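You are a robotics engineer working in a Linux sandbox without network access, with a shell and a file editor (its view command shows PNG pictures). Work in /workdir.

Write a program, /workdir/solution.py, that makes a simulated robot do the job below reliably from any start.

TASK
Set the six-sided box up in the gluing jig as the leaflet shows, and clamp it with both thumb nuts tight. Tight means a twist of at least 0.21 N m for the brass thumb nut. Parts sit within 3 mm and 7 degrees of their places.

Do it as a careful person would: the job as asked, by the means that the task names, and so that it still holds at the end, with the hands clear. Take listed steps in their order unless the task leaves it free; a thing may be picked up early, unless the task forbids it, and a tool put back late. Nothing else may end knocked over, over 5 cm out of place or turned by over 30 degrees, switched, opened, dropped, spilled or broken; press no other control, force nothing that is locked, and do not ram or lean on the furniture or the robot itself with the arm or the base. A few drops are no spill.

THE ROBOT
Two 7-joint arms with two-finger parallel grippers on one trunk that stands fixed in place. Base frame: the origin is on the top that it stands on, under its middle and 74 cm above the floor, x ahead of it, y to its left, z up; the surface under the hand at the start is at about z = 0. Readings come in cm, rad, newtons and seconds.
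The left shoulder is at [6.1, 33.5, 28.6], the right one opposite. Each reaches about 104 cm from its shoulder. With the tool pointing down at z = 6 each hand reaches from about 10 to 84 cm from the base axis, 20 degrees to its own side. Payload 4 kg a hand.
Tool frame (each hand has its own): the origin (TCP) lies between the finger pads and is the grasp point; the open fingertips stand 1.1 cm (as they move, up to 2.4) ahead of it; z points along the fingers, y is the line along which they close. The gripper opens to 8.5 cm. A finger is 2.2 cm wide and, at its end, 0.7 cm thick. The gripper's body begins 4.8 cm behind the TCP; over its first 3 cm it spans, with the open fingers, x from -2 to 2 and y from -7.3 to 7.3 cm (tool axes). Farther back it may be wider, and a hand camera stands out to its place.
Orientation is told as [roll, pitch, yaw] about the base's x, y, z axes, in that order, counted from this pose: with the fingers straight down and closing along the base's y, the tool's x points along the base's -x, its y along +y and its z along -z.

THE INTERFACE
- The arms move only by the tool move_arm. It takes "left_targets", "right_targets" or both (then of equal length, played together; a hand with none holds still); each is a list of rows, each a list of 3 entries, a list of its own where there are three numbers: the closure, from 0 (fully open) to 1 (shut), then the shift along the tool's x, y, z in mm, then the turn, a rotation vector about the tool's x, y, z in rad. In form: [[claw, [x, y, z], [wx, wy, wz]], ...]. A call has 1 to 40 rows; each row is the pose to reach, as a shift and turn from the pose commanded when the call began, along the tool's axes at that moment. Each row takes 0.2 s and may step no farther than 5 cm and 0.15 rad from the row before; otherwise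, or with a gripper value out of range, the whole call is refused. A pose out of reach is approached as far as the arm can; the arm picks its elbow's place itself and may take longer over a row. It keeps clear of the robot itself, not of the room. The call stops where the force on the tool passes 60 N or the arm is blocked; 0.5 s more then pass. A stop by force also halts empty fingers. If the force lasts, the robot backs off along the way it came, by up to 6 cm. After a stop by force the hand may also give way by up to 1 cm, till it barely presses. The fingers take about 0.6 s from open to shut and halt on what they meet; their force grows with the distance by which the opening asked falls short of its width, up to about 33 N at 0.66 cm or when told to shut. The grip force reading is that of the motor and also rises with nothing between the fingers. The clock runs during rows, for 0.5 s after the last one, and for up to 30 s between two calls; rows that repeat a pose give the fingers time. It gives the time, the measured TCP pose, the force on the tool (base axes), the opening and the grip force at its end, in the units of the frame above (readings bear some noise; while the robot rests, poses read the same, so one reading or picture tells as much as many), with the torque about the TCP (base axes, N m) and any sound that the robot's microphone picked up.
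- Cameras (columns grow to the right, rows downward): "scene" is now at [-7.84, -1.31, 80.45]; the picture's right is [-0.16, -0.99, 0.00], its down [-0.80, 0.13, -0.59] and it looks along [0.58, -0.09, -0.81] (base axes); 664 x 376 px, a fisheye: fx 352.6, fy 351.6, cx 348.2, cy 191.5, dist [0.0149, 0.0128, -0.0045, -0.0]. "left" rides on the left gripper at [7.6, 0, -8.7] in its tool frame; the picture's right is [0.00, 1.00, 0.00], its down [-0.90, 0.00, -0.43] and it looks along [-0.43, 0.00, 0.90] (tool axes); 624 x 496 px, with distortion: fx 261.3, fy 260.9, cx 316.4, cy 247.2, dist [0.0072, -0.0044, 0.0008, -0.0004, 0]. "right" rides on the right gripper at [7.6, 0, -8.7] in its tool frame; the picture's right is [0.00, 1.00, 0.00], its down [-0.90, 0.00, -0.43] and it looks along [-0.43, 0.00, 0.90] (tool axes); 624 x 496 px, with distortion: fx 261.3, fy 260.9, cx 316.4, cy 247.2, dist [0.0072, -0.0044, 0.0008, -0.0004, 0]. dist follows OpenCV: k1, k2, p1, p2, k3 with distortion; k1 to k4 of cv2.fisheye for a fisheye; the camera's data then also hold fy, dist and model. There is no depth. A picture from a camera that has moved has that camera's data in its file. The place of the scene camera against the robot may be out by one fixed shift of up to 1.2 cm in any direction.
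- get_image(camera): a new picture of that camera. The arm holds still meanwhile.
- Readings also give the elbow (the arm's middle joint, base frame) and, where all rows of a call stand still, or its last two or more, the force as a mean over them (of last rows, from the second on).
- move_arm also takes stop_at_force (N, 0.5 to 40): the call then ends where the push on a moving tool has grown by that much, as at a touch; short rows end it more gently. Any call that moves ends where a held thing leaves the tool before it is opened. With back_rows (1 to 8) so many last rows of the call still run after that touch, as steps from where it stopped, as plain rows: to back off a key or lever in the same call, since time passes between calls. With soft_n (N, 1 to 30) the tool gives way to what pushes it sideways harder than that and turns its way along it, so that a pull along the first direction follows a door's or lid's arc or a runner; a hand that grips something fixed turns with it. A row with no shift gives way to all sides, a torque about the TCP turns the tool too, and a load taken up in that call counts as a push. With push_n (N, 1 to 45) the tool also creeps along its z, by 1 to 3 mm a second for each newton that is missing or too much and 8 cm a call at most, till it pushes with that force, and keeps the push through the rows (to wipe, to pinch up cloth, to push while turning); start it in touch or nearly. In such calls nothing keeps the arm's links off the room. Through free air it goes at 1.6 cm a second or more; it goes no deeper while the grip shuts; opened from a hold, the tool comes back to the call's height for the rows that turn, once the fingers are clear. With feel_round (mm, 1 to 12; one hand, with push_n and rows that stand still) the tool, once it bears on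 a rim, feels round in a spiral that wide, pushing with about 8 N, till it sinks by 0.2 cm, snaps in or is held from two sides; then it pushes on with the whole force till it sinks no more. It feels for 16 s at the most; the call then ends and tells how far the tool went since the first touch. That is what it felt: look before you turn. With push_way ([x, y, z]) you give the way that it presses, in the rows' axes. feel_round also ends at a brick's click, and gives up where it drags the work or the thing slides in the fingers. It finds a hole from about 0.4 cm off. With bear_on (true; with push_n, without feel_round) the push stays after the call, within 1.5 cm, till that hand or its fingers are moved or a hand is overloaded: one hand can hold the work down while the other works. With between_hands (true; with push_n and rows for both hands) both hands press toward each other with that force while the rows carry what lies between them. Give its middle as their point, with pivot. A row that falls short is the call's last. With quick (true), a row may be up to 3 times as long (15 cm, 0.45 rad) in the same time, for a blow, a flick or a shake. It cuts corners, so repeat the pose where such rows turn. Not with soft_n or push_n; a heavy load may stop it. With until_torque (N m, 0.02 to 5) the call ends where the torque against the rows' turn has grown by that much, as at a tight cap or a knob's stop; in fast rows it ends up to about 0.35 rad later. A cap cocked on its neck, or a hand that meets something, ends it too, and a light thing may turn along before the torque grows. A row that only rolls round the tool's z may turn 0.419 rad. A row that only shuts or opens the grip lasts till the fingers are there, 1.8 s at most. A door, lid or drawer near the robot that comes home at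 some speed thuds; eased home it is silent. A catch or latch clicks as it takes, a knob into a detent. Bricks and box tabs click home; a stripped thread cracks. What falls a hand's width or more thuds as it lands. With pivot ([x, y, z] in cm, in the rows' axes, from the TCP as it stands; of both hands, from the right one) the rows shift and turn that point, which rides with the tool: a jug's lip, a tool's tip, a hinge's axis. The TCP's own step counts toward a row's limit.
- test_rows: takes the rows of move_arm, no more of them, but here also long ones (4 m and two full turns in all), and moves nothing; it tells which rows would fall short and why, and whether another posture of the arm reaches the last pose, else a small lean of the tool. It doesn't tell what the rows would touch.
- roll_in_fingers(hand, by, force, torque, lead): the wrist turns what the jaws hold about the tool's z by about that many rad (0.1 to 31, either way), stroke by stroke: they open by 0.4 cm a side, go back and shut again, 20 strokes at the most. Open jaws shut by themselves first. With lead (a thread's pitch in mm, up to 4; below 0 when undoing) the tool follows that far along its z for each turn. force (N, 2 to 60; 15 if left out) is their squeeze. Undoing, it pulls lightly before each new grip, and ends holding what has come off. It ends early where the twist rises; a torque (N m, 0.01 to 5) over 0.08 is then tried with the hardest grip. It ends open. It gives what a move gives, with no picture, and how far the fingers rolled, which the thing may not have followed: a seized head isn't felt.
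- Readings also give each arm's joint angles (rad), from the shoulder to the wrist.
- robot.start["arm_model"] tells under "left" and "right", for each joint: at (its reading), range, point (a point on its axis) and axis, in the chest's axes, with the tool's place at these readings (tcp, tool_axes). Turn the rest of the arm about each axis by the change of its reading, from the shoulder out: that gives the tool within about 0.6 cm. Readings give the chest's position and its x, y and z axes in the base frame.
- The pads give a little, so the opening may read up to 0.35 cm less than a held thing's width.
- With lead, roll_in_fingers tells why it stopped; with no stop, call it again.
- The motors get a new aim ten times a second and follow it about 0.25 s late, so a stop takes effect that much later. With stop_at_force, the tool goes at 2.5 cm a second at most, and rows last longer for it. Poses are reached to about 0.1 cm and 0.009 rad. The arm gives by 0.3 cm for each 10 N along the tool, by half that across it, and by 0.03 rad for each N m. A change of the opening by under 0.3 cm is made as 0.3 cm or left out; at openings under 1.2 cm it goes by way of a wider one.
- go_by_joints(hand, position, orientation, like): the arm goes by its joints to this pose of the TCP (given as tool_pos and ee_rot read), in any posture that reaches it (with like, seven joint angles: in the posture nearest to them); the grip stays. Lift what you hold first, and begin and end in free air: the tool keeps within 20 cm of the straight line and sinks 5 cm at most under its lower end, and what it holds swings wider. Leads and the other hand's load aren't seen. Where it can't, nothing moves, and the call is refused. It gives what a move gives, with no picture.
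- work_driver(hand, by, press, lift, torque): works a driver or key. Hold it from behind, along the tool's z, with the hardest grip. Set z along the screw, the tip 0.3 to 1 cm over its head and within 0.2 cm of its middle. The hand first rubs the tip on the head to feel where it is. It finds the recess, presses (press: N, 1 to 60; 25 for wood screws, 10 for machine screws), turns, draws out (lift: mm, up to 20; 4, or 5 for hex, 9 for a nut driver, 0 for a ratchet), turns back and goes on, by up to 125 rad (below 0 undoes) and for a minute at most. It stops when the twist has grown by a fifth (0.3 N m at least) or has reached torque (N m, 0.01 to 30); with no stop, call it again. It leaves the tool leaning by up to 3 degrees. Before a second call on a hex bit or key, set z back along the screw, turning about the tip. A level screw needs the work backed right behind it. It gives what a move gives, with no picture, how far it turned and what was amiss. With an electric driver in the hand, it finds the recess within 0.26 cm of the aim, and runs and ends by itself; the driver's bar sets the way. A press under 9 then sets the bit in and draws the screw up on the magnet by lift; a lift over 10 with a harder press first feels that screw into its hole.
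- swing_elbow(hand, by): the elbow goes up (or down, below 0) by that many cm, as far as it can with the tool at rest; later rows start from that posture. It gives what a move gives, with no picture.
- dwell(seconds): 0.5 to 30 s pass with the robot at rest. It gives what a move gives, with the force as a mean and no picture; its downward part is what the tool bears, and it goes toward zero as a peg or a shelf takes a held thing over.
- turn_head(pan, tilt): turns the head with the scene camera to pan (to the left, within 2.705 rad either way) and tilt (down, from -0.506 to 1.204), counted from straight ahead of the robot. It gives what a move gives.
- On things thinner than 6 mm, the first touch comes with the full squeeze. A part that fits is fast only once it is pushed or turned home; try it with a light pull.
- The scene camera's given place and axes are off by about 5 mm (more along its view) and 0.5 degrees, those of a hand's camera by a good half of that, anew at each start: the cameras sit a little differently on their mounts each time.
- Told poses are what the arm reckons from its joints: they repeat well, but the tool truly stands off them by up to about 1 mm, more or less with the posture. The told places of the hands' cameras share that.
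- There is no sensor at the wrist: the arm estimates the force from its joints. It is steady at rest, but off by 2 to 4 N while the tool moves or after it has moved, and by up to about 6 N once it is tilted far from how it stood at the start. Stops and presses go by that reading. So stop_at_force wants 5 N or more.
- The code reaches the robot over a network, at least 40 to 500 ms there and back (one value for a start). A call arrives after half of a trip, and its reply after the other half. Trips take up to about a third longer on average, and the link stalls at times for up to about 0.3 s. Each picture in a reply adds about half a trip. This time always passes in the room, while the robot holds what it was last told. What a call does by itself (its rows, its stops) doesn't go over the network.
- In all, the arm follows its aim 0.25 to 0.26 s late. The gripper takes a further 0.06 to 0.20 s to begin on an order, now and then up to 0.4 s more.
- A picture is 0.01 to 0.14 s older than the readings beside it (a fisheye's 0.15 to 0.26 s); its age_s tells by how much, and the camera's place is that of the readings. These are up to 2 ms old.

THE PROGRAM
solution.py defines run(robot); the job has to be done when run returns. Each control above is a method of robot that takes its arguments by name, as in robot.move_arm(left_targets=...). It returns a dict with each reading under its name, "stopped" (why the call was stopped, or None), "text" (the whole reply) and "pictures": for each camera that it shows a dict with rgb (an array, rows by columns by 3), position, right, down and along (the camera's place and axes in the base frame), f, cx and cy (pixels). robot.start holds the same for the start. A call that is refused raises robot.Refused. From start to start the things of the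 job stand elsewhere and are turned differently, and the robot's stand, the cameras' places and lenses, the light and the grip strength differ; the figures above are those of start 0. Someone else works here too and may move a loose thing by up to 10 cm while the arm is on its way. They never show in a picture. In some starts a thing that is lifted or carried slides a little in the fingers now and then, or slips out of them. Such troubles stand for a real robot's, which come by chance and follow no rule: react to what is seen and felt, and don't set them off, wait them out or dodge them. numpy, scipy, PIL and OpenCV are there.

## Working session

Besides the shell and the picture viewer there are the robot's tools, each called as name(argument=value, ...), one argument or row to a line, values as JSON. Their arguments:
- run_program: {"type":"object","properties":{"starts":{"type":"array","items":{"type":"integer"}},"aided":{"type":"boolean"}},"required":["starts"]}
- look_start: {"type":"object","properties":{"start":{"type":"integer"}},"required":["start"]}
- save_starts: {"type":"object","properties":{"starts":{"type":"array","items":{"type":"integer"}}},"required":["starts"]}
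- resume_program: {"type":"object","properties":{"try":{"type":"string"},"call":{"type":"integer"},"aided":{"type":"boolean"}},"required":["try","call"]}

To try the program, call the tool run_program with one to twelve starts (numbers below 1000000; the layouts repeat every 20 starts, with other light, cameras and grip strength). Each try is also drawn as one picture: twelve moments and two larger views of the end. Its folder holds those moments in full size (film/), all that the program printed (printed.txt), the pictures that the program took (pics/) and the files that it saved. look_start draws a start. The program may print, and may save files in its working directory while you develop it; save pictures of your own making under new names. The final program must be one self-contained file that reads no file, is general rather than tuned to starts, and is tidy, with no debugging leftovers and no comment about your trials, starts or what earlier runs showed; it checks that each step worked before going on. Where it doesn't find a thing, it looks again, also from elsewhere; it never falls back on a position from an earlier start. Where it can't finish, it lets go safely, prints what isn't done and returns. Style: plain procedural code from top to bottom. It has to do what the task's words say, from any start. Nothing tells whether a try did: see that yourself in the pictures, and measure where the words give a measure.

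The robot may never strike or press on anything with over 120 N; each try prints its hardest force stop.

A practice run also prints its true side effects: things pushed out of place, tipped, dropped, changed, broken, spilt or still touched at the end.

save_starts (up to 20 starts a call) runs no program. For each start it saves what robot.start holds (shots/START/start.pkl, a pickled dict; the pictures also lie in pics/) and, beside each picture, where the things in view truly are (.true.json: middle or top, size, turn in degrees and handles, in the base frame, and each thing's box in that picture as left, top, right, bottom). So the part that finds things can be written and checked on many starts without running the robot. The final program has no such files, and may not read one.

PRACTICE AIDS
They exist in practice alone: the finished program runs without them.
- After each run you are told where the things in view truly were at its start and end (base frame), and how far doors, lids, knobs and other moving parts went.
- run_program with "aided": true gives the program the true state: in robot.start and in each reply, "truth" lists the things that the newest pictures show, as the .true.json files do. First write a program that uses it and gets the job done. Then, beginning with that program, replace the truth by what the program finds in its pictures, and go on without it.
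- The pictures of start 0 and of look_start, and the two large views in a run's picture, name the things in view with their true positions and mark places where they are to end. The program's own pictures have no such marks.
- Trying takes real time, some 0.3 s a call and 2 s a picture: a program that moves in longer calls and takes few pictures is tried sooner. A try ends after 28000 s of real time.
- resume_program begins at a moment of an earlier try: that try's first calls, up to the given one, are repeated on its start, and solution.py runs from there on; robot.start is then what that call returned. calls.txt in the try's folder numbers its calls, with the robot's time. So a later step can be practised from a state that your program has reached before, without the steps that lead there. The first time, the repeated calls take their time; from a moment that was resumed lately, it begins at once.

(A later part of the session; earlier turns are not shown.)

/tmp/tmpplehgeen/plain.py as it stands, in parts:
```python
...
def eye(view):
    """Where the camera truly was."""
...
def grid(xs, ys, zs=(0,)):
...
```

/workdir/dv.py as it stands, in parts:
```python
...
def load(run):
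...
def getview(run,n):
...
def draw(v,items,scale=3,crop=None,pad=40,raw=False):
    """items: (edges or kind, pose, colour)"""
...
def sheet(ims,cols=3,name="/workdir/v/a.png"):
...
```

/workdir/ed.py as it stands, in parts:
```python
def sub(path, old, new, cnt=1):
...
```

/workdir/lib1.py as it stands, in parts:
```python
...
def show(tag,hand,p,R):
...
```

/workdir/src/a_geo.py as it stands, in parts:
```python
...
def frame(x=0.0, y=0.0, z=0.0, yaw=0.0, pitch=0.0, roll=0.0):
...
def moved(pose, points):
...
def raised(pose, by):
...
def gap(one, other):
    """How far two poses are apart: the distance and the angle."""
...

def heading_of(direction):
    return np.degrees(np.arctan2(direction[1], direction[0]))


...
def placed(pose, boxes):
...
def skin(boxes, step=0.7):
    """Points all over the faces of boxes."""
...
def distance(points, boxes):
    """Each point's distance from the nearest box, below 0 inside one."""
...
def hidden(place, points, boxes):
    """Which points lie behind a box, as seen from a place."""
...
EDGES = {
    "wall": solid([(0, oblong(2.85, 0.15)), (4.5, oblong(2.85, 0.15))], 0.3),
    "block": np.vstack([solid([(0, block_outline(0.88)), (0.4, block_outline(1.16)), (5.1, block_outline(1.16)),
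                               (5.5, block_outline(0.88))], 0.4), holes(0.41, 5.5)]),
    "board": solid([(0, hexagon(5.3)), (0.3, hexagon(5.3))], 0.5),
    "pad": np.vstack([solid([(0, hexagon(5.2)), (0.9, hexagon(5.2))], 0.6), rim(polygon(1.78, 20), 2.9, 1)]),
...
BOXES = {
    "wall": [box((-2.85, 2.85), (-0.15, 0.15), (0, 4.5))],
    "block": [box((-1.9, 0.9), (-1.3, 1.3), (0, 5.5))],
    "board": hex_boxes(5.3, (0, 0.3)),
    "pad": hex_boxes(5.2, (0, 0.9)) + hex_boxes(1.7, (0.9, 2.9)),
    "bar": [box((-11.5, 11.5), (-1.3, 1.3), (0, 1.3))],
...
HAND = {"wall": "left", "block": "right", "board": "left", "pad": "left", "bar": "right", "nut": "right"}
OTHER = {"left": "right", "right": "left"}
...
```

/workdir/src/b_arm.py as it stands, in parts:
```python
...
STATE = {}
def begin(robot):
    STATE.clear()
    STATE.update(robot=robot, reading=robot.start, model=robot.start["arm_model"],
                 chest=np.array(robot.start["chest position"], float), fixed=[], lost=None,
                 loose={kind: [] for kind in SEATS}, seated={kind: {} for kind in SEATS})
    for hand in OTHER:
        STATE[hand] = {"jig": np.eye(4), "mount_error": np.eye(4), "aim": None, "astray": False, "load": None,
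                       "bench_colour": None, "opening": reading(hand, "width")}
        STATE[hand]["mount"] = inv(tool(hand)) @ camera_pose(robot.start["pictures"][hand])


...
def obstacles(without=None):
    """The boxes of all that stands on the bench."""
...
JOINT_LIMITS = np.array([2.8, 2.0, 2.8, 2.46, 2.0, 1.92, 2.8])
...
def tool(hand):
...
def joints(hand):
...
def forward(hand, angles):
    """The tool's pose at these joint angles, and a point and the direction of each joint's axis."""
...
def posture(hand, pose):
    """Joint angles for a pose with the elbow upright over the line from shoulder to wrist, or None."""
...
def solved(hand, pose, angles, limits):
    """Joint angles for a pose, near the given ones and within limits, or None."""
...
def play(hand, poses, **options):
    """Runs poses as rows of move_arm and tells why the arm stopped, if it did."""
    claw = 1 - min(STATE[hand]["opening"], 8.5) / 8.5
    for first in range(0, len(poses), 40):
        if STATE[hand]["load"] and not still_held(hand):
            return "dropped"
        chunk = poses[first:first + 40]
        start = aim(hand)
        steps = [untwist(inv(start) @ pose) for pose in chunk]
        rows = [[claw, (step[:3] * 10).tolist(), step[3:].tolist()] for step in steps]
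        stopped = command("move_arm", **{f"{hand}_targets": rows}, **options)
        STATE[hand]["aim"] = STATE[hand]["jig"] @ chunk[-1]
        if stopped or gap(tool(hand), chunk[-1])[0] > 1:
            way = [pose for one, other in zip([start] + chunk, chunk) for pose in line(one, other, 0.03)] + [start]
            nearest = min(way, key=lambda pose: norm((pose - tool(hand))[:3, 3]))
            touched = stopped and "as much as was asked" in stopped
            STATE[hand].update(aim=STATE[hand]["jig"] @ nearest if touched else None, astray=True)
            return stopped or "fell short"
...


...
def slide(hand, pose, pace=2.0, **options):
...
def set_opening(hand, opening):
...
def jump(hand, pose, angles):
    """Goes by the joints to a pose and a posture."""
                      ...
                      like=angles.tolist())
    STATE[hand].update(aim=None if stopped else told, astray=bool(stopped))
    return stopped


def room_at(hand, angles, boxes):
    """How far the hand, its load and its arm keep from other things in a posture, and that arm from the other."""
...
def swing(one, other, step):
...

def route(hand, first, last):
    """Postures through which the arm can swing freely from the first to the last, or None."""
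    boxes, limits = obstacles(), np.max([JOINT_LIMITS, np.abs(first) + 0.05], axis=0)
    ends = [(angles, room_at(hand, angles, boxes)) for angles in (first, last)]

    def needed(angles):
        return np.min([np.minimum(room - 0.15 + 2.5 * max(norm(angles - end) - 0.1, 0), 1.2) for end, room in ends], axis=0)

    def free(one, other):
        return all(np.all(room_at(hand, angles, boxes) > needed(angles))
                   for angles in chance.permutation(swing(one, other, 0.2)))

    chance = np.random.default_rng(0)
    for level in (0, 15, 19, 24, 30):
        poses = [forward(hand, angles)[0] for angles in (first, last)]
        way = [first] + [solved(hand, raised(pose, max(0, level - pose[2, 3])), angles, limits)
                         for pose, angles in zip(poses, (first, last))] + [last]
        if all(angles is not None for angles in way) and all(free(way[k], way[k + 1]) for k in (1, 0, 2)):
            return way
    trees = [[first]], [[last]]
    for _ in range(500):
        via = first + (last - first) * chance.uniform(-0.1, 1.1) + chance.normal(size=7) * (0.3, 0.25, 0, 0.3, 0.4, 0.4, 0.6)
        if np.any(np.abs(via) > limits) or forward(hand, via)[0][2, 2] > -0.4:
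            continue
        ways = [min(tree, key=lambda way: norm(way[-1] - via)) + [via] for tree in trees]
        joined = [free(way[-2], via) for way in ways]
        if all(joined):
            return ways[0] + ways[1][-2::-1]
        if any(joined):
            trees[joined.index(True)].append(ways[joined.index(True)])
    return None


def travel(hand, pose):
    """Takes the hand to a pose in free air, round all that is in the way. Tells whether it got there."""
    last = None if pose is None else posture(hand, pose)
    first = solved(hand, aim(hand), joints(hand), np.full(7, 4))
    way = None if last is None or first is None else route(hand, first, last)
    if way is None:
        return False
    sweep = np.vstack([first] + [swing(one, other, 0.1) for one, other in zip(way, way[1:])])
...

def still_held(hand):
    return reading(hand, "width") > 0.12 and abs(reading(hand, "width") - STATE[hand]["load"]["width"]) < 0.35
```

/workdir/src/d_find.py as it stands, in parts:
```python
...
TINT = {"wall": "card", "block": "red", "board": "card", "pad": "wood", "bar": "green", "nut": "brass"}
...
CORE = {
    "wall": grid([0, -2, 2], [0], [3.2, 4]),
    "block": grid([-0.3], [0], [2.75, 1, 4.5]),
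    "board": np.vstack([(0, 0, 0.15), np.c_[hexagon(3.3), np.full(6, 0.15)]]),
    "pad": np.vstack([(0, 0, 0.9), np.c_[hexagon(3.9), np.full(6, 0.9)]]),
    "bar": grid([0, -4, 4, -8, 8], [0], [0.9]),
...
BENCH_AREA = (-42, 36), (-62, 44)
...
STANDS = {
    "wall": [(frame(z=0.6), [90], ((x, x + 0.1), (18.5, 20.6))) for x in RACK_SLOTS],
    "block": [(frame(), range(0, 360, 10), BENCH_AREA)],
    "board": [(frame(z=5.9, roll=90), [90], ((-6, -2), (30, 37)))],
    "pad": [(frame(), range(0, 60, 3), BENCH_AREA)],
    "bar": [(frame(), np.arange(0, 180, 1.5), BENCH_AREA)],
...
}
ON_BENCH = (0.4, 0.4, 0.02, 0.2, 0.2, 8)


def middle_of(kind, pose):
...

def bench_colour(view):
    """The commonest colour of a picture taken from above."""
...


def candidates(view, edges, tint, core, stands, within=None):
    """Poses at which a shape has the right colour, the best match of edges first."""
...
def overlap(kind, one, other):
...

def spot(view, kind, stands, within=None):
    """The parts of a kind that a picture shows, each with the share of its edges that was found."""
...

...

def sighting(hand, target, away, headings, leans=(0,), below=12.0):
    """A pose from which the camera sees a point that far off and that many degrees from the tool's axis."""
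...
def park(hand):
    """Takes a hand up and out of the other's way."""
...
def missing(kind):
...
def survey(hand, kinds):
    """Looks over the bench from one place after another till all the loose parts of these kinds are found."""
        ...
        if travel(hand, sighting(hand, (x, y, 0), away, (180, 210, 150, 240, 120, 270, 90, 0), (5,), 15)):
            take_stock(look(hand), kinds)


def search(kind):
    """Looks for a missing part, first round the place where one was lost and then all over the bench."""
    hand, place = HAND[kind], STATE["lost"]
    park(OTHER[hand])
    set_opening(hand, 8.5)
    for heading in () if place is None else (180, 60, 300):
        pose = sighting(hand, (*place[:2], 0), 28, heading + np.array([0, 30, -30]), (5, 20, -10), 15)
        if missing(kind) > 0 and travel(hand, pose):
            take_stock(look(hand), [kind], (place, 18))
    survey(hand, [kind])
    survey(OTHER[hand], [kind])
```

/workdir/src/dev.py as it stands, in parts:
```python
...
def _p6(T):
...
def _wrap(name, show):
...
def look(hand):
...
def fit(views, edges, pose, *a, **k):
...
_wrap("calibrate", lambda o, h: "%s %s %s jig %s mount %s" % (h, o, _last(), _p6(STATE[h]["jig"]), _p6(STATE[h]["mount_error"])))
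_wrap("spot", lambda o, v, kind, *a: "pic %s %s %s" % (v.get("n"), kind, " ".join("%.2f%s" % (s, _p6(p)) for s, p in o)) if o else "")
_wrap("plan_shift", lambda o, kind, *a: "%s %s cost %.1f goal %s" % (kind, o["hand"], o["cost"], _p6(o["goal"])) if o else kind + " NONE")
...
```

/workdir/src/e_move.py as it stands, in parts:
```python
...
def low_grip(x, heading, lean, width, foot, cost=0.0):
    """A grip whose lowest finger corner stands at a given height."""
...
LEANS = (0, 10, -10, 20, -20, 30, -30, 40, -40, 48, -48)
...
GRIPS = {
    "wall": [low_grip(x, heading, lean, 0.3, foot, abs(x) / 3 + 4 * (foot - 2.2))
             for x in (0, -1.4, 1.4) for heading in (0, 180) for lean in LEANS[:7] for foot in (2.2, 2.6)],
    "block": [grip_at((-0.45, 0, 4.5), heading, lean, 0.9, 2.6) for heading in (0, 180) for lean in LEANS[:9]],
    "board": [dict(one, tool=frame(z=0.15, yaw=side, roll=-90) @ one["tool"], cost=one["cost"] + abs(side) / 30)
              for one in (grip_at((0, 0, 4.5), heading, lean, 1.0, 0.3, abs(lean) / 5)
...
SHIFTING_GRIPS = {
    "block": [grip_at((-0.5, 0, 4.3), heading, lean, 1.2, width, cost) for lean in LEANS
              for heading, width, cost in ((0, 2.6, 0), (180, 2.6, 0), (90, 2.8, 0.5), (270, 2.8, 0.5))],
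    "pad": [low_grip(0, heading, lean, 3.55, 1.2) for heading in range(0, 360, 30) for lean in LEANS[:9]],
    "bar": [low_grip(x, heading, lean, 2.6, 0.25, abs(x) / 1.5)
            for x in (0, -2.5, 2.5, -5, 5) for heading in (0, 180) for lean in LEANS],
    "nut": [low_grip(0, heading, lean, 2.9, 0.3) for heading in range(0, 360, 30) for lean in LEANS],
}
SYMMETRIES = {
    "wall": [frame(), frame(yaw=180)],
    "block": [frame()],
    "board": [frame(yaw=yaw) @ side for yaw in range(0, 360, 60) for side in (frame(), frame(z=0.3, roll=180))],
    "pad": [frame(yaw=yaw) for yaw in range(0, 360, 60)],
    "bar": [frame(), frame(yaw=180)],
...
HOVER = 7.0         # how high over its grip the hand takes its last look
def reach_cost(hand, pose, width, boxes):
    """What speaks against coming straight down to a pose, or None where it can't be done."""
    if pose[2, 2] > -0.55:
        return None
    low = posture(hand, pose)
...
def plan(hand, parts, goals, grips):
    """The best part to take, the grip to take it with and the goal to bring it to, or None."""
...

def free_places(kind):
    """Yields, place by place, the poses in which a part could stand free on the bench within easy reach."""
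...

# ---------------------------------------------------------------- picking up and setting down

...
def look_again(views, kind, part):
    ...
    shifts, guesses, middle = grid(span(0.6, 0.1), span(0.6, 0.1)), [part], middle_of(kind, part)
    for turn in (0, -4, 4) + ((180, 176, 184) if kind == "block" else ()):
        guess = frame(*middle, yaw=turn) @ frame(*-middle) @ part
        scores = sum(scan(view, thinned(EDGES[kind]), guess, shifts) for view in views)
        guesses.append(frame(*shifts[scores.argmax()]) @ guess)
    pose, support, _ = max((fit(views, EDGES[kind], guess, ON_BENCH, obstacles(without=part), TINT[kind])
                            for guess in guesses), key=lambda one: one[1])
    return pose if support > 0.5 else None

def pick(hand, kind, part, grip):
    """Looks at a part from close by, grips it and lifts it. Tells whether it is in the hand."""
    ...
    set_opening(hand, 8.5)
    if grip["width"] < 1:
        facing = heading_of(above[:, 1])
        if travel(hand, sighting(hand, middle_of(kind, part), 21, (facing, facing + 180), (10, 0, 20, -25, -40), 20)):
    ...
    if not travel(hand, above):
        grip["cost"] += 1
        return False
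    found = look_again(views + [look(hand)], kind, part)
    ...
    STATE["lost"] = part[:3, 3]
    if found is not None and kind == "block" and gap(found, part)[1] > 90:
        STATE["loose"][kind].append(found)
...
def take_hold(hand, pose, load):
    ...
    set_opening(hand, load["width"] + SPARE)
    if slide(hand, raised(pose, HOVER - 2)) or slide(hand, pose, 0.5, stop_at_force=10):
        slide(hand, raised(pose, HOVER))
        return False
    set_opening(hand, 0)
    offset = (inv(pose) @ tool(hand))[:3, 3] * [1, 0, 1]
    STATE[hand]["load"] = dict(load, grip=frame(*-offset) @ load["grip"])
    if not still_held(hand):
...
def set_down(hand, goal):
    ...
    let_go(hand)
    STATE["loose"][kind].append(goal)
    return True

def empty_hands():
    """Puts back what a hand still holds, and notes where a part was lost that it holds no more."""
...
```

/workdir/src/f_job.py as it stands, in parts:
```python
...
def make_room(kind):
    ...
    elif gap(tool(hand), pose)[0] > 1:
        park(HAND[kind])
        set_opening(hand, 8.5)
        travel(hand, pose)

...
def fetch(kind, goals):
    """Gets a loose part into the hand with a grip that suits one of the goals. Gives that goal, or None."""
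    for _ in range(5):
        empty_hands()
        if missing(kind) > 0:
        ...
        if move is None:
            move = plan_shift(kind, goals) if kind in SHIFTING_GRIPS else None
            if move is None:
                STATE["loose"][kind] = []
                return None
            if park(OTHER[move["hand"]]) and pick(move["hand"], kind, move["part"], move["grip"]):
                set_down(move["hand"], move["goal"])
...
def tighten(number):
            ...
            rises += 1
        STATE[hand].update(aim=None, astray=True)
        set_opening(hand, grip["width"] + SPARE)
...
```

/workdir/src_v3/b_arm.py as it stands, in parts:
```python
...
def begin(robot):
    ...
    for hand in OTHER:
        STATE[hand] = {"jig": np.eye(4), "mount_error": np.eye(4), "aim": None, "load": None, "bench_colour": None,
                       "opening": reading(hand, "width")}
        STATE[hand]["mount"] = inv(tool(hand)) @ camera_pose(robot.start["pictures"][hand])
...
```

View /workdir/v/a.png

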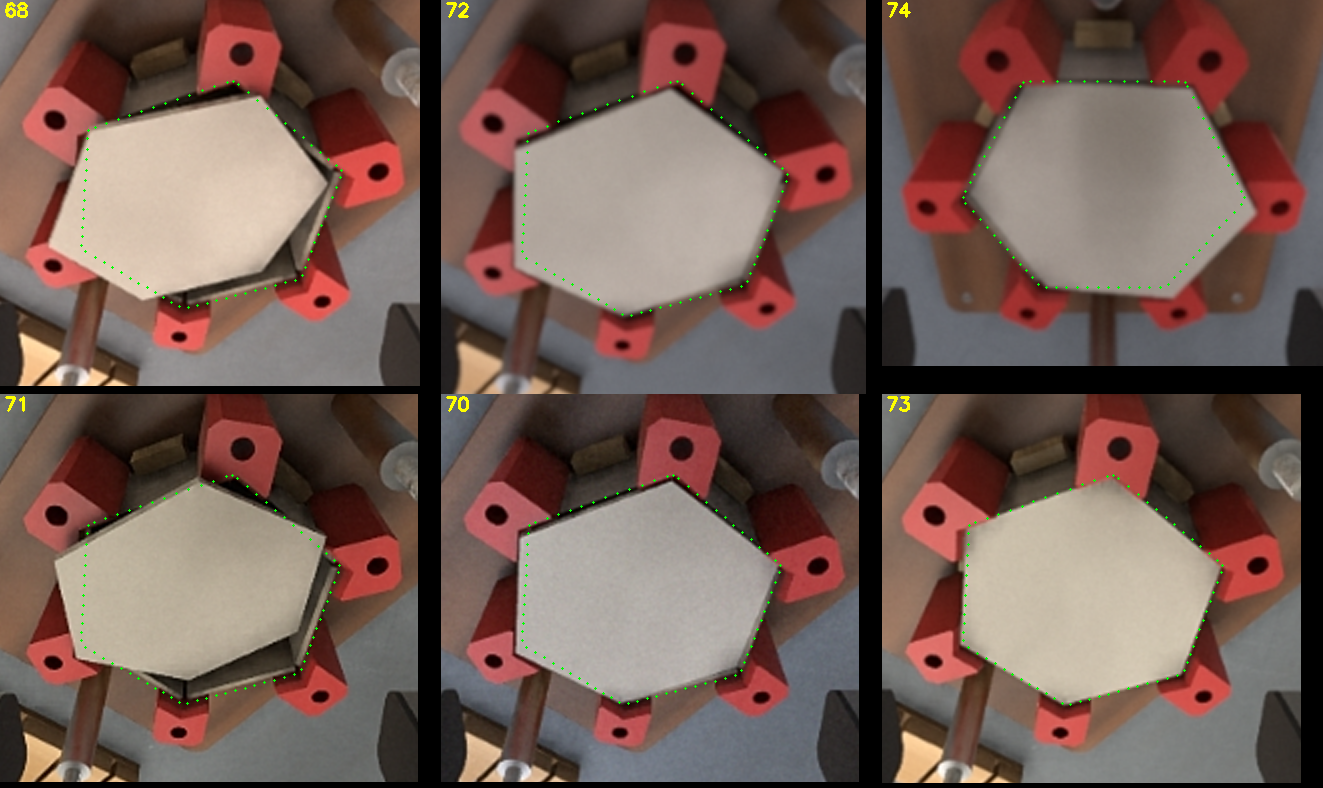

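```bash
cd /workdir && cat > x.py <<'E'
from dv import *
rows=[]
for s in range(40,52):
    dev,_=load("runs/016_start%d"%s)
    last={}
    for c,control,args,t,h,pose,force,w,j,out in dev["log"]:
        j=np.array(j)
        if h in last and control=="move_arm":
            d=j-last[h][0]
            if abs(j[2])>0.3: rows.append((s,c,h,last[h][0],j,t-last[h][1],out))
        last[h]=(j,t)
print(len(rows))
rows.sort(key=lambda r:-abs(r[4][2]))
for r in rows[:25]: print(r[0],r[1],r[2][0],r[3],r[4],"%.0f"%r[5],(r[6] or "")[:30])
import collections
n=collections.Counter(); T=collections.Counter()
for s in (42,43,46):
    dev,_=load("runs/016_start%d"%s); t0=0
    for c,control,args,t,h,pose,force,w,j,out in dev["log"]:
        n[control]+=1; T[control]+=t-t0; t0=t
print(n,T)
E
python3 x.py; grep -n "go_by_joints" runs/016_start48/calls.txt | head -5; grep -h go_by_joints runs/016_start4*/log.txt | cut -c1-260 | head
```

```text
730
40 110 l [-0.2   0.8  -1.2   1.87  0.7   1.13  1.28] [-0.27  0.93 -1.35  1.86  0.8   1.26  1.79] 2 
43 98 l [-0.35  0.68 -1.18  2.03  0.62  1.02  1.4 ] [-0.42  0.82 -1.35  2.02  0.73  1.16  1.88] 2 
42 98 l [-0.35  0.68 -1.19  2.04  0.62  1.01  1.38] [-0.42  0.81 -1.34  2.03  0.72  1.14  1.86] 2 
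48 100 l [-0.46  0.41 -1.09  2.26  0.54  0.74  1.31] [-0.61  0.56 -1.34  2.27  0.74  0.88  1.92] 2 
43 443 r [ 1.35  0.57  1.06  2.01 -0.65  0.92 -2.96] [ 1.49  0.61  1.32  1.96 -0.67  1.11 -2.9 ] 1 
46 112 l [ 1.5   0.37  1.1   2.24 -0.6   0.64 -1.42] [ 1.57  0.45  1.32  2.24 -0.79  0.79 -2.01] 2 
48 96 l [ 1.49  0.38  1.1   2.24 -0.62  0.65 -1.4 ] [ 1.57  0.46  1.32  2.24 -0.8   0.79 -1.99] 2 
42 443 r [ 1.35  0.58  1.06  2.01 -0.64  0.93 -2.96] [ 1.49  0.61  1.31  1.96 -0.67  1.11 -2.9 ] 2 
43 453 r [ 1.34  0.58  1.04  2.02 -0.65  0.92 -2.95] [ 1.48  0.61  1.31  1.96 -0.68  1.1  -2.89] 2 
42 453 r [ 1.34  0.58  1.04  2.02 -0.65  0.91 -2.96] [ 1.46  0.58  1.24  1.96 -0.64  1.07 -2.94] 1 
40 33 r [ 1.51  0.7   1.2   1.83 -0.72  1.13 -1.67] [ 1.52  0.72  1.23  1.83 -0.74  1.15 -1.79] 1 
40 114 l [ 1.42  0.61  1.19  2.13 -0.74  0.92 -1.22] [ 1.44  0.62  1.23  2.14 -0.76  0.92 -1.33] 1 
42 94 l [ 1.49  0.46  1.08  2.13 -0.71  0.77 -1.37] [ 1.52  0.52  1.23  2.13 -0.84  0.88 -1.81] 2 
44 15 l [ 1.6   0.57  1.19  1.99 -0.63  1.02 -1.72] [ 1.62  0.59  1.22  1.99 -0.65  1.03 -1.83] 1 
49 15 l [ 1.61  0.56  1.18  2.   -0.62  1.   -1.73] [ 1.62  0.58  1.22  2.   -0.64  1.02 -1.84] 2 
49 410 r [ 1.63  0.7   1.16  1.9  -0.75  1.06 -1.5 ] [ 1.67  0.64  1.22  1.84 -0.66  1.14 -1.56] 2 
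49 411 r [ 1.67  0.64  1.22  1.84 -0.66  1.14 -1.56] [ 1.67  0.64  1.22  1.84 -0.66  1.14 -1.56] 9 
40 145 l [ 1.25  0.74  1.18  1.93 -0.8   1.06 -1.13] [ 1.26  0.76  1.21  1.94 -0.82  1.07 -1.25] 1 
40 32 r [0.67 0.44 0.   1.8  0.   0.89 2.3 ] [ 1.51  0.7   1.2   1.83 -0.72  1.13 -1.67] 9 
40 109 l [ 0.77  0.36  0.03  2.   -0.13  0.63 -2.66] [-0.2   0.8  -1.2   1.87  0.7   1.13  1.28] 12 
42 102 l [ 1.39  0.44  1.16  2.29 -0.61  0.77 -1.24] [ 1.42  0.46  1.2   2.3  -0.63  0.77 -1.34] 1 
43 94 l [ 1.48  0.46  1.08  2.13 -0.71  0.76 -1.36] [ 1.5   0.51  1.2   2.12 -0.83  0.87 -1.81] 2 
43 102 l [ 1.4   0.45  1.16  2.29 -0.6   0.76 -1.23] [ 1.42  0.46  1.2   2.3  -0.64  0.76 -1.33] 1 
43 412 r [ 1.39  0.6   1.13  2.01 -0.68  0.96 -1.66] [ 1.45  0.54  1.2   1.96 -0.58  1.05 -1.73] 1 
43 413 r [ 1.45  0.54  1.2   1.96 -0.58  1.05 -1.73] [ 1.45  0.54  1.2   1.96 -0.58  1.05 -1.73] 2 
Counter({'move_arm': 1128, 'go_by_joints': 134, 'roll_in_fingers': 31}) Counter({'move_arm': 3354.100000000004, 'roll_in_fingers': 1136.6999999999998, 'go_by_joints': 324.30000000000007})
1:1 7.1 s go_by_joints
2:2 14.5 s go_by_joints
4:4 20.5 s go_by_joints
9:9 30.3 s go_by_joints
12:12 36.4 s go_by_joints
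[38 106s] go_by_joints right (-12.36 -19.98 28.03 | -180.0 -5.0 -30.0) [0.8, 1.4, -0.4] [-0.06, 0.18, 0.09] 8.51 refused: it found no way there; nothing moved 
[330 754s] go_by_joints right (-12.35 -19.92 28.06 | -180.0 -4.8 -30.0) [-0.6, 1.2, -0.7] [-0.14, -0.02, 0.07] 8.51 refused: it found no way there; nothing moved 
[387 927s] go_by_joints right (-12.35 -20.00 28.06 | 179.9 -5.2 -29.9) [0.4, -0.5, -1.4] [0.16, 0.08, 0.08] 8.51 refused: it found no way there; nothing moved 
[410 1024s] go_by_joints right (-12.33 -19.96 28.06 | -179.9 -4.8 -30.0) [1.4, 2.0, -1.8] [-0.16, 0.26, 0.03] 8.51 refused: it found no way there; nothing moved 
[433 1120s] go_by_joints right (-12.37 -19.97 27.99 | 180.0 -5.1 -30.0) [1.6, -0.6, -0.8] [0.27, 0.32, 0.07] 8.51 refused: it found no way there; nothing moved 
[238 566s] go_by_joints right (4.71 -43.57 12.96 | 179.9 -10.1 75.3) [0.6, 0.3, -0.1] [-0.05, 0.08, 0.0] 8.51  ['hardest press of base, trunk or arm so far: 60 N', 'stops so far: 2']
[264 620s] go_by_joints right (-3.44 5.99 14.13 | 180.0 20.2 -60.2) [3.1, 1.2, -0.3] [-0.18, 0.29, -0.02] 2.61  ['hardest press of base, trunk or arm so far: 60 N', 'stops so far: 2']
[274 643s] go_by_joints right (2.09 -37.53 13.00 | -179.9 -0.2 -97.2) [2.4, 0.7, 0.6] [-0.22, 0.23, -0.13] 8.51  ['hardest press of base, trunk or arm so far: 60 N', 'stops so far: 2']
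[286 662s] go_by_joints right (-0.04 -37.67 18.18 | -179.9 -4.9 -0.0) [1.0, 0.4, 0.3] [-0.07, 0.08, -0.02] 8.51  ['hardest press of base, trunk or arm so far: 60 N', 'stops so far: 2']
[289 671s] go_by_joints right (2.91 -35.70 18.22 | 180.0 -5.0 -120.1) [2.6, 0.7, 1.0] [-0.1, 0.37, -0.06] 8.51  ['hardest press of base, trunk or arm so far: 60 N', 'stops so far: 2']
```

```bash
cd /workdir && cat > x.py <<'E'
from dv import *
rows=[]
for s in (42,):
    dev,_=load("runs/016_start%d"%s)
    last={}; t0=0; c0=0
    for c,control,args,t,h,pose,force,w,j,out in dev["log"]:
        j=np.array(j)
        if h in last and control=="go_by_joints" and not out:
            rows.append((np.abs(j-last[h]).max(), j-last[h], t-t0, c-c0, np.abs(j-args["like"]).max()))
        last[h]=j; t0=t; c0=c
for r in sorted(rows,key=lambda r:r[0])[::2]: print("%.2f"%r[0],r[1],"%.1f"%r[2],r[3],"%.2f"%r[4])
for s in (42,43,44,45):
    dev,_=load("runs/016_start%d"%s)
    print(dev["log"][0][2]["like"],dev["log"][0][3],dev["log"][1][2]["like"],dev["log"][1][3])
E
python3 x.py; grep -h "go_by_joints.*\(refused\|stop\)" runs/01[3-7]*/log.txt | grep -v hardest| sed 's/.*go_by_joints//; s/\] \[.*\] / /' | cut -c1-140 | sort | uniq | head -30
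```

```text
0.00 [0. 0. 0. 0. 0. 0. 0.] 1.1 1 0.01
0.13 [-0.1   0.   -0.13  0.    0.05  0.   -0.05] 1.4 1 0.01
0.17 [ 0.11 -0.01  0.17  0.   -0.11 -0.01  0.1 ] 1.4 1 0.01
0.31 [ 0.21 -0.03  0.31  0.01 -0.17 -0.01  0.15] 1.8 1 0.01
0.31 [-0.21 -0.01 -0.31 -0.01  0.31 -0.05 -0.28] 1.9 1 0.05
0.33 [-0.25 -0.01 -0.33  0.    0.18 -0.02 -0.19] 1.9 1 0.02
0.33 [-0.33  0.01 -0.3  -0.01 -0.04 -0.01  0.05] 2.0 1 0.06
0.34 [ 0.21 -0.03  0.34  0.   -0.24 -0.01  0.19] 2.0 1 0.01
0.36 [ 0.22 -0.03  0.36  0.01 -0.22 -0.03  0.18] 1.9 1 0.01
0.37 [-0.37  0.01 -0.32 -0.01 -0.04  0.    0.06] 2.0 1 0.02
0.41 [ 0.26 -0.05  0.41  0.01 -0.27 -0.04  0.23] 2.1 1 0.06
0.45 [ 0.34 -0.04  0.45  0.01 -0.19 -0.02  0.2 ] 2.3 1 0.03
0.46 [ 0.39 -0.04  0.46  0.01 -0.08 -0.01  0.08] 2.2 1 0.10
0.52 [ 0.34 -0.05  0.52  0.   -0.3  -0.02  0.27] 2.3 1 0.01
0.63 [ 0.52 -0.05  0.63  0.01 -0.13 -0.02  0.13] 2.6 1 0.01
0.70 [ 0.56 -0.09  0.7   0.01 -0.25 -0.03  0.33] 2.8 1 0.02
0.80 [-0.58 -0.1  -0.8  -0.03  0.58 -0.13 -0.61] 3.0 1 0.02
1.05 [ 0.53 -0.24  1.05  0.02 -0.73 -0.2   0.55] 3.7 1 0.00
1.14 [-0.67 -0.24 -1.14 -0.03  0.74 -0.24 -0.66] 3.9 1 0.02
1.20 [-0.86 -0.22 -1.2  -0.03  0.67 -0.29 -0.71] 4.1 1 0.03
[-0.1195621361439835, -0.10975610931568308, 0.0016534413131658726, 1.8869499700769619, -5.606540859051712e-05, 1.364320296373961, 0.11963649915558522] 7.4 [-0.11983902350013795, -0.10962616630599062, 0.0013353496084752407, 1.8870218807794759, -5.49652171135246e-06, 1.3643105101176518, 0.11983868701258812] 15.4
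[-0.12018511443270351, -0.10989026697001311, 0.0016121914663462928, 1.8875848048554837, 4.168160917309403e-06, 1.3640884577074746, 0.1202832625351801] 7.5 [-0.11959811810174342, -0.10967746901179505, 0.0014583907231833246, 1.887658061695365, 3.711124507674616e-05, 1.3638279562555489, 0.1197243138594282] 15.0
[-0.11965194140017313, -0.11010504482758728, 0.0012541384374576863, 1.8873349221684819, -8.700530039898485e-05, 1.3643130676259922, 0.11961903871293637] 7.7 [-0.12066071720299017, -0.10948666569583905, 0.0014772187213521579, 1.8867749355799004, -8.302237141617437e-05, 1.3642936779361616, 0.1206510098509096] 14.9
[-0.12008555957414425, -0.10939505205552054, -0.0002945370147302938, 1.8874033434098096, 7.120319337999018e-05, 1.3636280053034049, 0.12002229244658395] 7.3 [-0.11932121387010164, -0.10923797568813332, 0.0016084518487624393, 1.8871826768601307, -0.0001787353143508471, 1.3635658418067944, 0.1193712005269337] 14.7
 right (-10.77 -16.85 26.64 | -178.6 9.8 -46.2) [1.1, -0.9, 0.6 8.51 refused: it found no way there; nothing moved ["right hand out of reach
 right (-12.33 -19.96 28.06 | -179.9 -4.8 -30.0) [1.4, 2.0, -1.8 8.51 refused: it found no way there; nothing moved 
 right (-12.35 -19.92 28.06 | -180.0 -4.8 -30.0) [-0.6, 1.2, -0.7 8.51 refused: it found no way there; nothing moved 
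 right (-12.35 -20.00 28.06 | 179.9 -5.2 -29.9) [0.4, -0.5, -1.4 8.51 refused: it found no way there; nothing moved 
 right (-12.36 -19.98 28.03 | -180.0 -5.0 -30.0) [0.8, 1.4, -0.4 8.51 refused: it found no way there; nothing moved 
 right (-12.37 -19.97 27.99 | 180.0 -5.1 -30.0) [1.6, -0.6, -0.8 8.51 refused: it found no way there; nothing moved 
 right (-20.87 -34.38 20.25 | -180.0 48.1 45.0) [1.7, -3.2, -0.8 8.51 refused: it found no way there; nothing moved ["right hand out of reac
 right (-21.01 -34.45 20.68 | -180.0 40.0 45.4) [0.6, -2.5, -1.6 8.51 refused: it found no way there; nothing moved ["right hand out of reac
```

```bash
cd /workdir && cp -r src src_v4 && cat > x.py <<'E'
from ed import sub
s=open("src/b_arm.py").read()
a=s.index("def route(hand"); b=s.index("def still_held")
new='''def route(hand, first, last):
    """Postures through which the arm can swing freely from the first to the last, or None."""
    boxes, limits = obstacles(), np.max([JOINT_LIMITS, np.abs(first) + 0.05], axis=0)
    ends, chance = [(angles, room_at(hand, angles, boxes)) for angles in (first, last)], np.random.default_rng(0)

    def clear(angles):
        needed = np.min([room - 0.15 + 2.5 * max(norm(angles - end) - 0.1, 0) for end, room in ends], axis=0)
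        return np.all(room_at(hand, angles, boxes) > np.minimum(needed, 1.2))

    def free(one, other):
        return all(map(clear, chance.permutation(swing(one, other, 0.2))))

    def shortened(way):
        if len(way) == 1:
            return []
        far = next(k for k in range(len(way) - 1, 0, -1) if k == 1 or free(way[0], way[k]))
        return [way[far]] + shortened(way[far:])

    if free(first, last):
        return [last]
    for level in (15, 19, 24, 30):
        poses = [forward(hand, angles)[0] for angles in (first, last)]
        way = [first] + [solved(hand, raised(pose, max(0, level - pose[2, 3])), angles, limits)
                         for pose, angles in zip(poses, (first, last))] + [last]
        if all(angles is not None for angles in way) and all(free(way[k], way[k + 1]) for k in (1, 0, 2)):
            return shortened(way)
    trees = [[first]], [[last]]
    for _ in range(900):
        via = first + (last - first) * chance.uniform(-0.1, 1.1) + chance.normal(size=7) * (0.4, 0.3, 0, 0.4, 0.5, 0.5, 0.8)
        if np.any(np.abs(via) > limits) or forward(hand, via)[0][2, 2] > -0.4:
            continue
        ways = [min(tree, key=lambda way: norm(way[-1] - via)) for tree in trees]
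        for tree, way in zip(trees, ways):
            tree += [way + [angles] for angles in list(itertools.takewhile(clear, swing(way[-1], via, 0.2)))[-1:]]
        if all(np.allclose(tree[-1][-1], via) for tree in trees):
            return shortened(ways[0] + [via] + ways[1][::-1])
    return None


def travel(hand, pose):
    """Takes the hand to a pose in free air, round all that is in the way. Tells whether it got there."""
    last = None if pose is None else posture(hand, pose)
    way = None if last is None else route(hand, joints(hand), last)
    for angles in way or ():
        target = pose if angles is last else forward(hand, angles)[0]
        stopped = jump(hand, target, angles)
        if stopped and stopped.startswith("refused") and abs(angles[6] - joints(hand)[6]) < 1.5:
            stopped = play(hand, [forward(hand, one)[0] for one in swing(joints(hand), angles, 0.1)] + [target])
        if stopped or (STATE[hand]["load"] and not still_held(hand)):
            return False
    return way is not None


'''
open("src/b_arm.py","w").write(s[:a]+new+s[b:])
sub("b_arm.py",'"aim": None, "astray": False, "load": None,\n                       "bench_colour": None,','"aim": None, "load": None,\n                       "barred": [], "bench_colour": None,')
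sub("b_arm.py",'STATE[hand].update(aim=STATE[hand]["jig"] @ nearest if touched else None, astray=True)','STATE[hand]["aim"] = STATE[hand]["jig"] @ nearest if touched else None')
sub("b_arm.py",'STATE[hand].update(aim=None if stopped else told, astray=bool(stopped))','STATE[hand]["aim"] = None if stopped else told')
sub("f_job.py",'STATE[hand].update(aim=None, astray=True)','STATE[hand]["aim"] = None')
sub("a_geo.py",'''def heading_of(''','''def near(one, other, length, angle):
    return np.all(np.less(gap(one, other), (length, angle)))


def heading_of(''')
# finding
sub("d_find.py",'''ON_BENCH = (0.4, 0.4, 0.02, 0.2, 0.2, 8)
''','''# A fallen block lies on its back, on a side or on its notch; it may also lie on the jig's plate or lean on it.
LYING = [frame(z=height, roll=roll) @ frame(pitch=90) @ frame(0.5, 0, -2.75)
         for roll, height in ((0, 1.4), (90, 1.3), (180, 1.4))]
FALLEN = {"block": [(raised(stand, z), range(0, 360, 10), area) for stand in LYING
                    for z, area in ((0, BENCH_AREA), (1.2, ((-10, 10), (-12.5, 12.5))))]}
''')
sub("d_find.py",'''def bench_colour(view):''','''def lying(kind, pose):
    return kind == "block" and pose[2, 2] < 0.8


def fit_loose(views, kind, guess, cover):
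    """Fits a loose part, which stands flat on the bench unless it has fallen. Gives its pose and support."""
    slack = (0.4, 0.4, 0.3, 4, 4, 8) if lying(kind, guess) else (0.4, 0.4, 0.02, 0.2, 0.2, 8)
    return fit(views, EDGES[kind], guess, slack, cover, TINT[kind], frame(*middle_of(kind, guess)))[:2]


def bench_colour(view):''')
s=open("src/d_find.py").read()
a=s.index("def spot("); b=s.index("def sighting")
new='''def in_line(view, kind, pose, others):
    """Whether the picture's patch of a part is also that of other parts, in front of it or behind it."""
    place, boxes = eye(view)[:3, 3], [one for other in others for one in placed(other, BOXES[kind])]
    return hidden(place, place + 2 * (moved(pose, CORE[kind]) - place), boxes).mean() > 0.5


def spot(views, kind, within=None):
    """The loose parts of a kind that pictures show."""
    stands = STANDS[kind] + (FALLEN.get(kind, []) if STATE["lost"] is not None else [])
    guesses = [one for view in views for one in candidates(view, EDGES[kind], TINT[kind], CORE[kind], stands, within)]
    seated, tried, found = list(STATE["seated"][kind].values()), [], []
    for _, guess in sorted(guesses, key=lambda one: -one[0]):
        if len(tried) >= 60:
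            break
        close = [one for one in tried if norm(one[:3, 3] - guess[:3, 3]) < 25 and overlap(kind, guess, one)]
        if len(close) >= 2 + len(views) or any(near(guess, one, 0.7, 25) for one in close):
            continue
        tried.append(guess)
        pose, support = fit_loose(views, kind, guess, STATE["fixed"])
        if support > 0.55 and distance(middle_of(kind, pose)[None], STATE["fixed"])[0] > 0:
            found.append((support, pose))
    parts = []
    for support, pose in sorted(found, key=lambda one: -one[0]):
        doubled = kind == "block" and all(in_line(view, kind, pose, seated + parts) for view in views)
        if not doubled and not any(overlap(kind, pose, other) for other in seated + parts):
            parts.append(pose)
    return parts


def take_stock(views, kinds, within=None):
    """Brings the list of loose parts up to date with pictures."""
    for kind in kinds:
        seen = spot(views, kind, within)
        kept = [pose for pose in STATE["loose"][kind] if not any(overlap(kind, pose, one) for one in seen)]
        STATE["loose"][kind] = kept + seen


'''
open("src/d_find.py","w").write(s[:a]+new+s[b:])
sub("d_find.py","take_stock(look(hand), kinds)","take_stock([look(hand)], kinds)")
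s=open("src/d_find.py").read()
a=s.index("def search(")
open("src/d_find.py","w").write(s[:a]+'''def search(kind):
    """Looks for a missing part, first round the place where one was lost and then all over the bench."""
    hand, place, views = HAND[kind], STATE["lost"], []
    park(OTHER[hand])
    set_opening(hand, 8.5)
    for heading in () if place is None else (180, 90, 270, 0):
        pose = sighting(hand, (*place[:2], 0), 28, heading + np.array([0, 30, -30]), (-10, 5, 20), 15)
        if missing(kind) > 0 and travel(hand, pose):
            views.append(look(hand))
            if len(views) > 1:
                take_stock(views[-2:], [kind], (place, 18))
    survey(hand, [kind])
    survey(OTHER[hand], [kind])
''')
# grips
sub("e_move.py",'''(90, 2.8, 0.5), (270, 2.8, 0.5))],
''','''(90, 2.8, 0.5), (270, 2.8, 0.5))]
    + [dict(one, tool=inv(stand) @ one["tool"]) for stand, width in zip(LYING, (2.6, 2.8, 2.6))
       for one in (low_grip(x, heading, lean, width, 0.25, 0.5 + abs(x))
                   for x in (0, -1.2, 1.2) for heading in (0, 180) for lean in LEANS)],
''')
sub("e_move.py",'''    "block": [frame()],
    "board": [frame(yaw''','''    "block": [frame(), frame(z=5.5, roll=180)],
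    "board": [frame(yaw''')
sub("e_move.py",'''    if pose[2, 2] > -0.55:
        return None''','''    if pose[2, 2] > -0.55 or any(near(pose, one, 2, 15) for one in STATE[hand]["barred"]):
        return None''')
s=open("src/e_move.py").read()
a=s.index("def free_places("); b=s.index("# ---------------------------------------------------------------- picking up")
new='''def free_places(kind, stand):
    """Yields, place by place, the poses in which a part could rest free on the bench within easy reach."""
    hand, boxes = HAND[kind], obstacles()
    shoulder = moved(inv(STATE[hand]["jig"]), STATE["chest"] + STATE["model"][hand]["point"][1])
    places = grid(np.arange(-20, 25, 4), np.arange(-52, 40, 4))
    ease = np.abs(norm(places[:, :2] - shoulder[:2], axis=1) - 42) + 0.3 * np.abs(places[:, 1] - shoulder[1])
    for place in places[np.argsort(ease)]:
        poses = [frame(*place, yaw=yaw) @ stand for yaw in range(0, 360, 30)]
        poses = [pose for pose in poses if distance(skin(placed(pose, BOXES[kind]), 1.5), boxes).min() > 2.5]
        if poses:
            yield poses


def plan_shift(kind, goals):
    """A way to move a part to a place from which it can be brought to one of the goals, or None.

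    A fallen block is stood up by that move; where there is no room for this, it is first moved as it lies.
    """
    stages, uprights = [(frame(), STATE["loose"][kind], GRIPS[kind])], []
    for stand in LYING:
        parts = [part for part in STATE["loose"][kind] if lying(kind, part) and part[2, :3] @ stand[2, :3] > 0.7]
        stages += [(stand, parts, SHIFTING_GRIPS[kind])] if parts else []
    for stand, parts, next_grips in stages:
        for poses in itertools.islice(free_places(kind, stand), 6):
            handy = [pose for pose in poses if plan(HAND[kind], [pose], goals, next_grips)]
            if kind == "block" and not lying(kind, stand):
                handy = [pose @ turn for pose in handy for turn in SYMMETRIES[kind]]
                uprights = uprights or handy
            for hand in (HAND[kind], OTHER[HAND[kind]]):
                move = plan(hand, parts, handy, SHIFTING_GRIPS[kind])
                if move:
                    return dict(move, hand=hand)
        goals = uprights
    return None


'''
open("src/e_move.py","w").write(s[:a]+new+s[b:])
sub("e_move.py",'''    for turn in (0, -4, 4) + ((180, 176, 184) if kind == "block" else ()):
        guess = frame(*middle, yaw=turn) @ frame(*-middle) @ part
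''','''    for quarter, turn in itertools.product((0, 180, 90, 270) if kind == "block" else (0,), (0, -4, 4)):
        guess = frame(*middle, yaw=quarter + turn) @ frame(*-middle) @ part
''')
sub("e_move.py",'''    pose, support, _ = max((fit(views, EDGES[kind], guess, ON_BENCH, obstacles(without=part), TINT[kind])
                            for guess in guesses), key=lambda one: one[1])
''','''    pose, support = max((fit_loose(views, kind, guess, obstacles(without=part)) for guess in guesses),
                        key=lambda one: one[1])
''')
sub("e_move.py",'''    if grip["width"] < 1:
        facing''','''    if grip["width"] < 1 or lying(kind, part):
        facing''')
sub("e_move.py",'''        grip["cost"] += 1
''','''        STATE[hand]["barred"].append(part @ grip["tool"])
''')
sub("e_move.py",'''    if found is not None and kind == "block" and gap(found, part)[1] > 90:''','''    if found is not None and gap(found, part)[1] > 45:''')
sub("e_move.py",'''    if slide(hand, raised(pose, HOVER - 2)) or slide(hand, pose, 0.5, stop_at_force=10):
        slide(hand, raised(pose, HOVER))
        return False
''','''    if slide(hand, raised(pose, HOVER - 2)) or slide(hand, pose, 0.5, stop_at_force=10):
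        if not near(tool(hand), pose, 0.4, 2):
            slide(hand, raised(pose, HOVER))
            return False
        slide(hand, raised(tool(hand), 0.2))
''')
sub("e_move.py",'''    STATE["loose"][kind].append(goal)
    return True''','''    STATE["loose"][kind].append(goal @ SYMMETRIES[kind][1] if goal[2, 2] < -0.8 else goal)
    return True''')
sub("f_job.py",'''    for _ in range(5):
        empty_hands()''','''    for _ in range(6):
        empty_hands()''')
sub("f_job.py",'''            move = plan_shift(kind, goals) if kind in SHIFTING_GRIPS else None
''','''            park(HAND[kind])
            move = plan_shift(kind, goals) if kind in SHIFTING_GRIPS else None
''')
sub("f_job.py",'''            if park(OTHER[move["hand"]]) and pick(move["hand"], kind, move["part"], move["grip"]):''','''            if pick(move["hand"], kind, move["part"], move["grip"]):''')
sub("dev.py",'''_wrap("spot", lambda o, v, kind, *a: "pic %s %s %s" % (v.get("n"), kind, " ".join("%.2f%s" % (s, _p6(p)) for s, p in o)) if o else "")''','''_wrap("spot", lambda o, v, kind, *a: "pic %s %s %s" % (v[-1].get("n"), kind, " ".join(_p6(p) for p in o)) if o else "")''')
E
python3 x.py && ./build.sh dev && grep -n "astray\|ON_BENCH\|share_in" src/*.py; cat > x.py <<'E'
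from dv import *
import time
for run,call in (("runs/016_start45",374),("runs/016_start48",283),("runs/016_start51",275),("runs/016_start47",0)):
    dev,_=load(run)
    print(run,sorted(dev["marks"]))
E
python3 x.py; for s in 45 48 51; do grep -A8 "MARK search" runs/016_start$s/log.txt | grep -v "go_by\|MARK" | head -5 | cut -c1-200; done
```

```text
runs/016_start45 [47, 117, 149, 172, 207, 244, 272, 292, 310, 328, 347, 364, 374, 387, 391, 414, 450, 487, 513, 547]
runs/016_start48 [48, 73, 98, 134, 159, 192, 215, 234, 254, 272, 283, 322, 324, 344, 365, 385, 406, 426, 498, 515, 535, 555, 571, 591, 634, 655, 676, 693]
runs/016_start51 [48, 79, 115, 147, 172, 195, 228, 247, 265, 275, 303, 306, 333, 336, 346, 396, 443, 481, 516, 551, 586]
runs/016_start47 [51, 78, 108, 145, 168, 209, 246, 265, 283, 300, 319, 322, 378, 401, 424]
[378 834s] spot pic 67 block 0.84(-3.90 -5.84 0.00 | -0.1 -0.0 -118.0)
[380 841s] spot pic 68 block 0.72(-3.61 -5.55 0.00 | 0.0 0.1 -118.8)
[385 860s] spot pic 70 block 0.77(-3.61 -5.93 0.00 | -0.0 -0.0 -118.9) 0.68(7.91 0.80 0.00 | -0.0 -0.0 1.0) 0.63(-7.50 0.74 0.00 | -0.0 -0.0 -179.7) 0.58(-1.56 -18.27 -0.00 | -0.0 -0.0 -147.7)
[387 867s] look_again NONE pic 71 support 0.18 at (-0.24 -17.46 -0.00 | 0.1 -0.1 37.4)
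[387 867s] pick right block False width 8.49 part (-1.56 -18.27 -0.00 | -0.0 -0.0 -147.7) grip (-0.96 0.00 5.91 | 0.0 -20.0 0.0)
[284 657s] move_arm right (1.99 -37.56 15.99 | -179.9 -0.2 -96.7) [1.8, 0.9, 1.1] [-0.08, 0.33, -0.21] 8.51  ['hardest press of base, trunk or arm so far: 60 N', 'stops so far: 2']
[285 661s] move_arm right (-0.04 -37.69 18.19 | -179.9 -4.9 -0.0) [1.3, -0.1, 0.5] [0.03, 0.12, 0.02] 8.51  ['hardest press of base, trunk or arm so far: 60 N', 'stops so far: 2']
[287 662s] spot pic 58 block 0.87(-6.89 -31.25 -0.01 | -0.1 0.1 -179.7) 0.81(-11.68 -31.96 -0.01 | 0.1 -0.0 72.3)
[288 670s] move_arm right (2.92 -35.67 18.22 | 179.9 -5.0 -120.1) [3.3, 0.2, 1.4] [-0.03, 0.44, -0.07] 8.51  ['hardest press of base, trunk or arm so far: 60 N', 'stops so far: 2']
[290 671s] spot pic 59 block 0.81(-11.70 -31.97 -0.00 | 0.1 0.1 70.9) 0.78(-6.91 -31.23 -0.00 | -0.1 0.1 -178.4)
[279 680s] spot pic 54 block 0.88(-21.35 2.46 -0.00 | 0.0 0.1 90.3)
[282 693s] spot pic 55 block 0.81(-21.33 2.45 0.00 | -0.1 -0.0 89.1)
[284 699s] spot pic 56 block 0.67(-21.33 2.48 -0.00 | 0.0 -0.1 89.7) 0.58(-19.67 -4.64 -0.00 | -0.0 0.0 -59.8)
[287 709s] look_again block pic 57 support 0.40 at (2.71 -17.53 0.00 | -0.2 -0.1 100.8) -> (2.75 -18.32 -0.01 | 0.1 0.1 -88.2) moved 0.13 1.1
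[293 720s] pick right block True width 2.59 part (2.77 -18.20 -0.00 | 0.0 -0.0 -87.2) grip (-0.96 0.00 5.91 | 0.0 -20.0 0.0)
```

```bash
cd /workdir && cat > x.py <<'E'
from dv import *
import time
ims=[]
for run,ns in (("runs/016_start45",(67,68)),("runs/016_start48",(58,59)),("runs/016_start51",(54,55))):
    vs=[getview(run,n) for n in ns]
    for h in OTHER: STATE[h]["barred"]=[]
    J=STATE["right"]["jig"]
    print(run,"lost",STATE["lost"])
    for t in vs[-1]["truth"]:
        if t["name"].startswith("red"): print("  true",moved(inv(J),t["centre"]),t["tilt"],t["yaw"])
    for views in (vs,vs[:1],vs[1:]):
        t=time.time(); parts=spot(views,"block",(STATE["lost"],18))
        print("  ",len(views),"%.1fs"%(time.time()-t),[(middle_of("block",p).round(2).tolist(),p[2,:3].round(2).tolist(),round(fit_loose(views,"block",p,[])[1],2)) for p in parts])
        if len(views)==2: ims+=[draw(v,[("block",p,G) for p in parts],2) for v in vs]
sheet(ims,2)
E
python3 x.py
```

```text
runs/016_start45 lost [ -5.15 -17.57  13.02]
  true [3.5  6.   3.99] 0 60.0
  true [ -0.2  -17.4    1.27] 90 -59.0
  true [6.9  0.   3.98] 0 0.0
  true [-3.4  -6.    3.98] 0 -120.0
  true [-3.5   6.    3.99] 0 120.0
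  true [-6.9   0.    3.98] 0 180.0
   2 7.5s [([-0.02, -17.39, 1.4], [-0.02, 0.99, -0.12], np.float64(0.67))]
   1 2.7s [([-0.07, -17.42, 1.35], [-0.02, 1.0, -0.05], np.float64(0.74))]
   1 3.0s [([-0.07, -17.23, 1.12], [-0.14, 0.98, -0.16], np.float64(0.72))]
runs/016_start48 lost [  1.98 -37.54  13.02]
  true [ -6.38 -31.19   2.79] 0 -179.0
  true [3.51 5.99 3.99] 0 60.0
  true [-11.88 -32.38   2.8 ] 0 72.0
  true [-3.39  6.    3.99] 0 120.0
  true [ 6.9  -0.02  3.98] 0 0.0
  true [  7.39 -42.92   1.28] 90 16.0
   2 6.3s [([-11.86, -32.43, 2.73], [-0.0, 0.0, 1.0], np.float64(0.77)), ([-6.38, -31.24, 2.75], [0.0, 0.0, 1.0], np.float64(0.71)), ([7.42, -42.91, 1.29], [1.0, 0.07, 0.01], np.float64(0.61))]
   1 3.0s [([-11.82, -32.44, 2.74], [0.0, 0.0, 1.0], np.float64(0.77)), ([-6.36, -31.26, 2.75], [0.0, -0.0, 1.0], np.float64(0.7)), ([7.43, -42.96, 1.29], [-0.03, 1.0, -0.01], np.float64(0.56))]
   1 2.0s [([-11.86, -32.43, 2.75], [-0.0, 0.0, 1.0], np.float64(0.74)), ([-6.4, -31.22, 2.75], [-0.0, -0.0, 1.0], np.float64(0.73)), ([7.59, -42.83, 1.31], [0.98, -0.2, 0.02], np.float64(0.64))]
runs/016_start51 lost [-18.4  -10.53  12.9 ]
  true [-21.32   1.89   2.81] 0 90.0
  true [ 6.88 -0.02  4.01] 0 0.0
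  true [  2.77 -17.82   2.82] 0 -88.0
  true [-15.74 -45.01   2.82] 0 -50.0
  true [3.48 5.98 4.01] 0 60.0
  true [-20.52  -3.01   1.31] 90 -150.0
   2 3.5s [([-21.34, 1.96, 2.74], [0.0, 0.0, 1.0], np.float64(0.78)), ([-20.5, -2.98, 1.26], [-0.03, 1.0, 0.01], np.float64(0.67))]
   1 1.6s [([-20.5, -3.0, 1.32], [0.0, 1.0, 0.01], np.float64(0.72)), ([-21.34, 1.94, 2.75], [-0.0, 0.0, 1.0], np.float64(0.74))]
   1 1.5s [([-21.36, 1.93, 2.75], [0.0, 0.0, 1.0], np.float64(0.77)), ([-20.53, -3.06, 1.37], [1.0, 0.07, -0.0], np.float64(0.61))]
```

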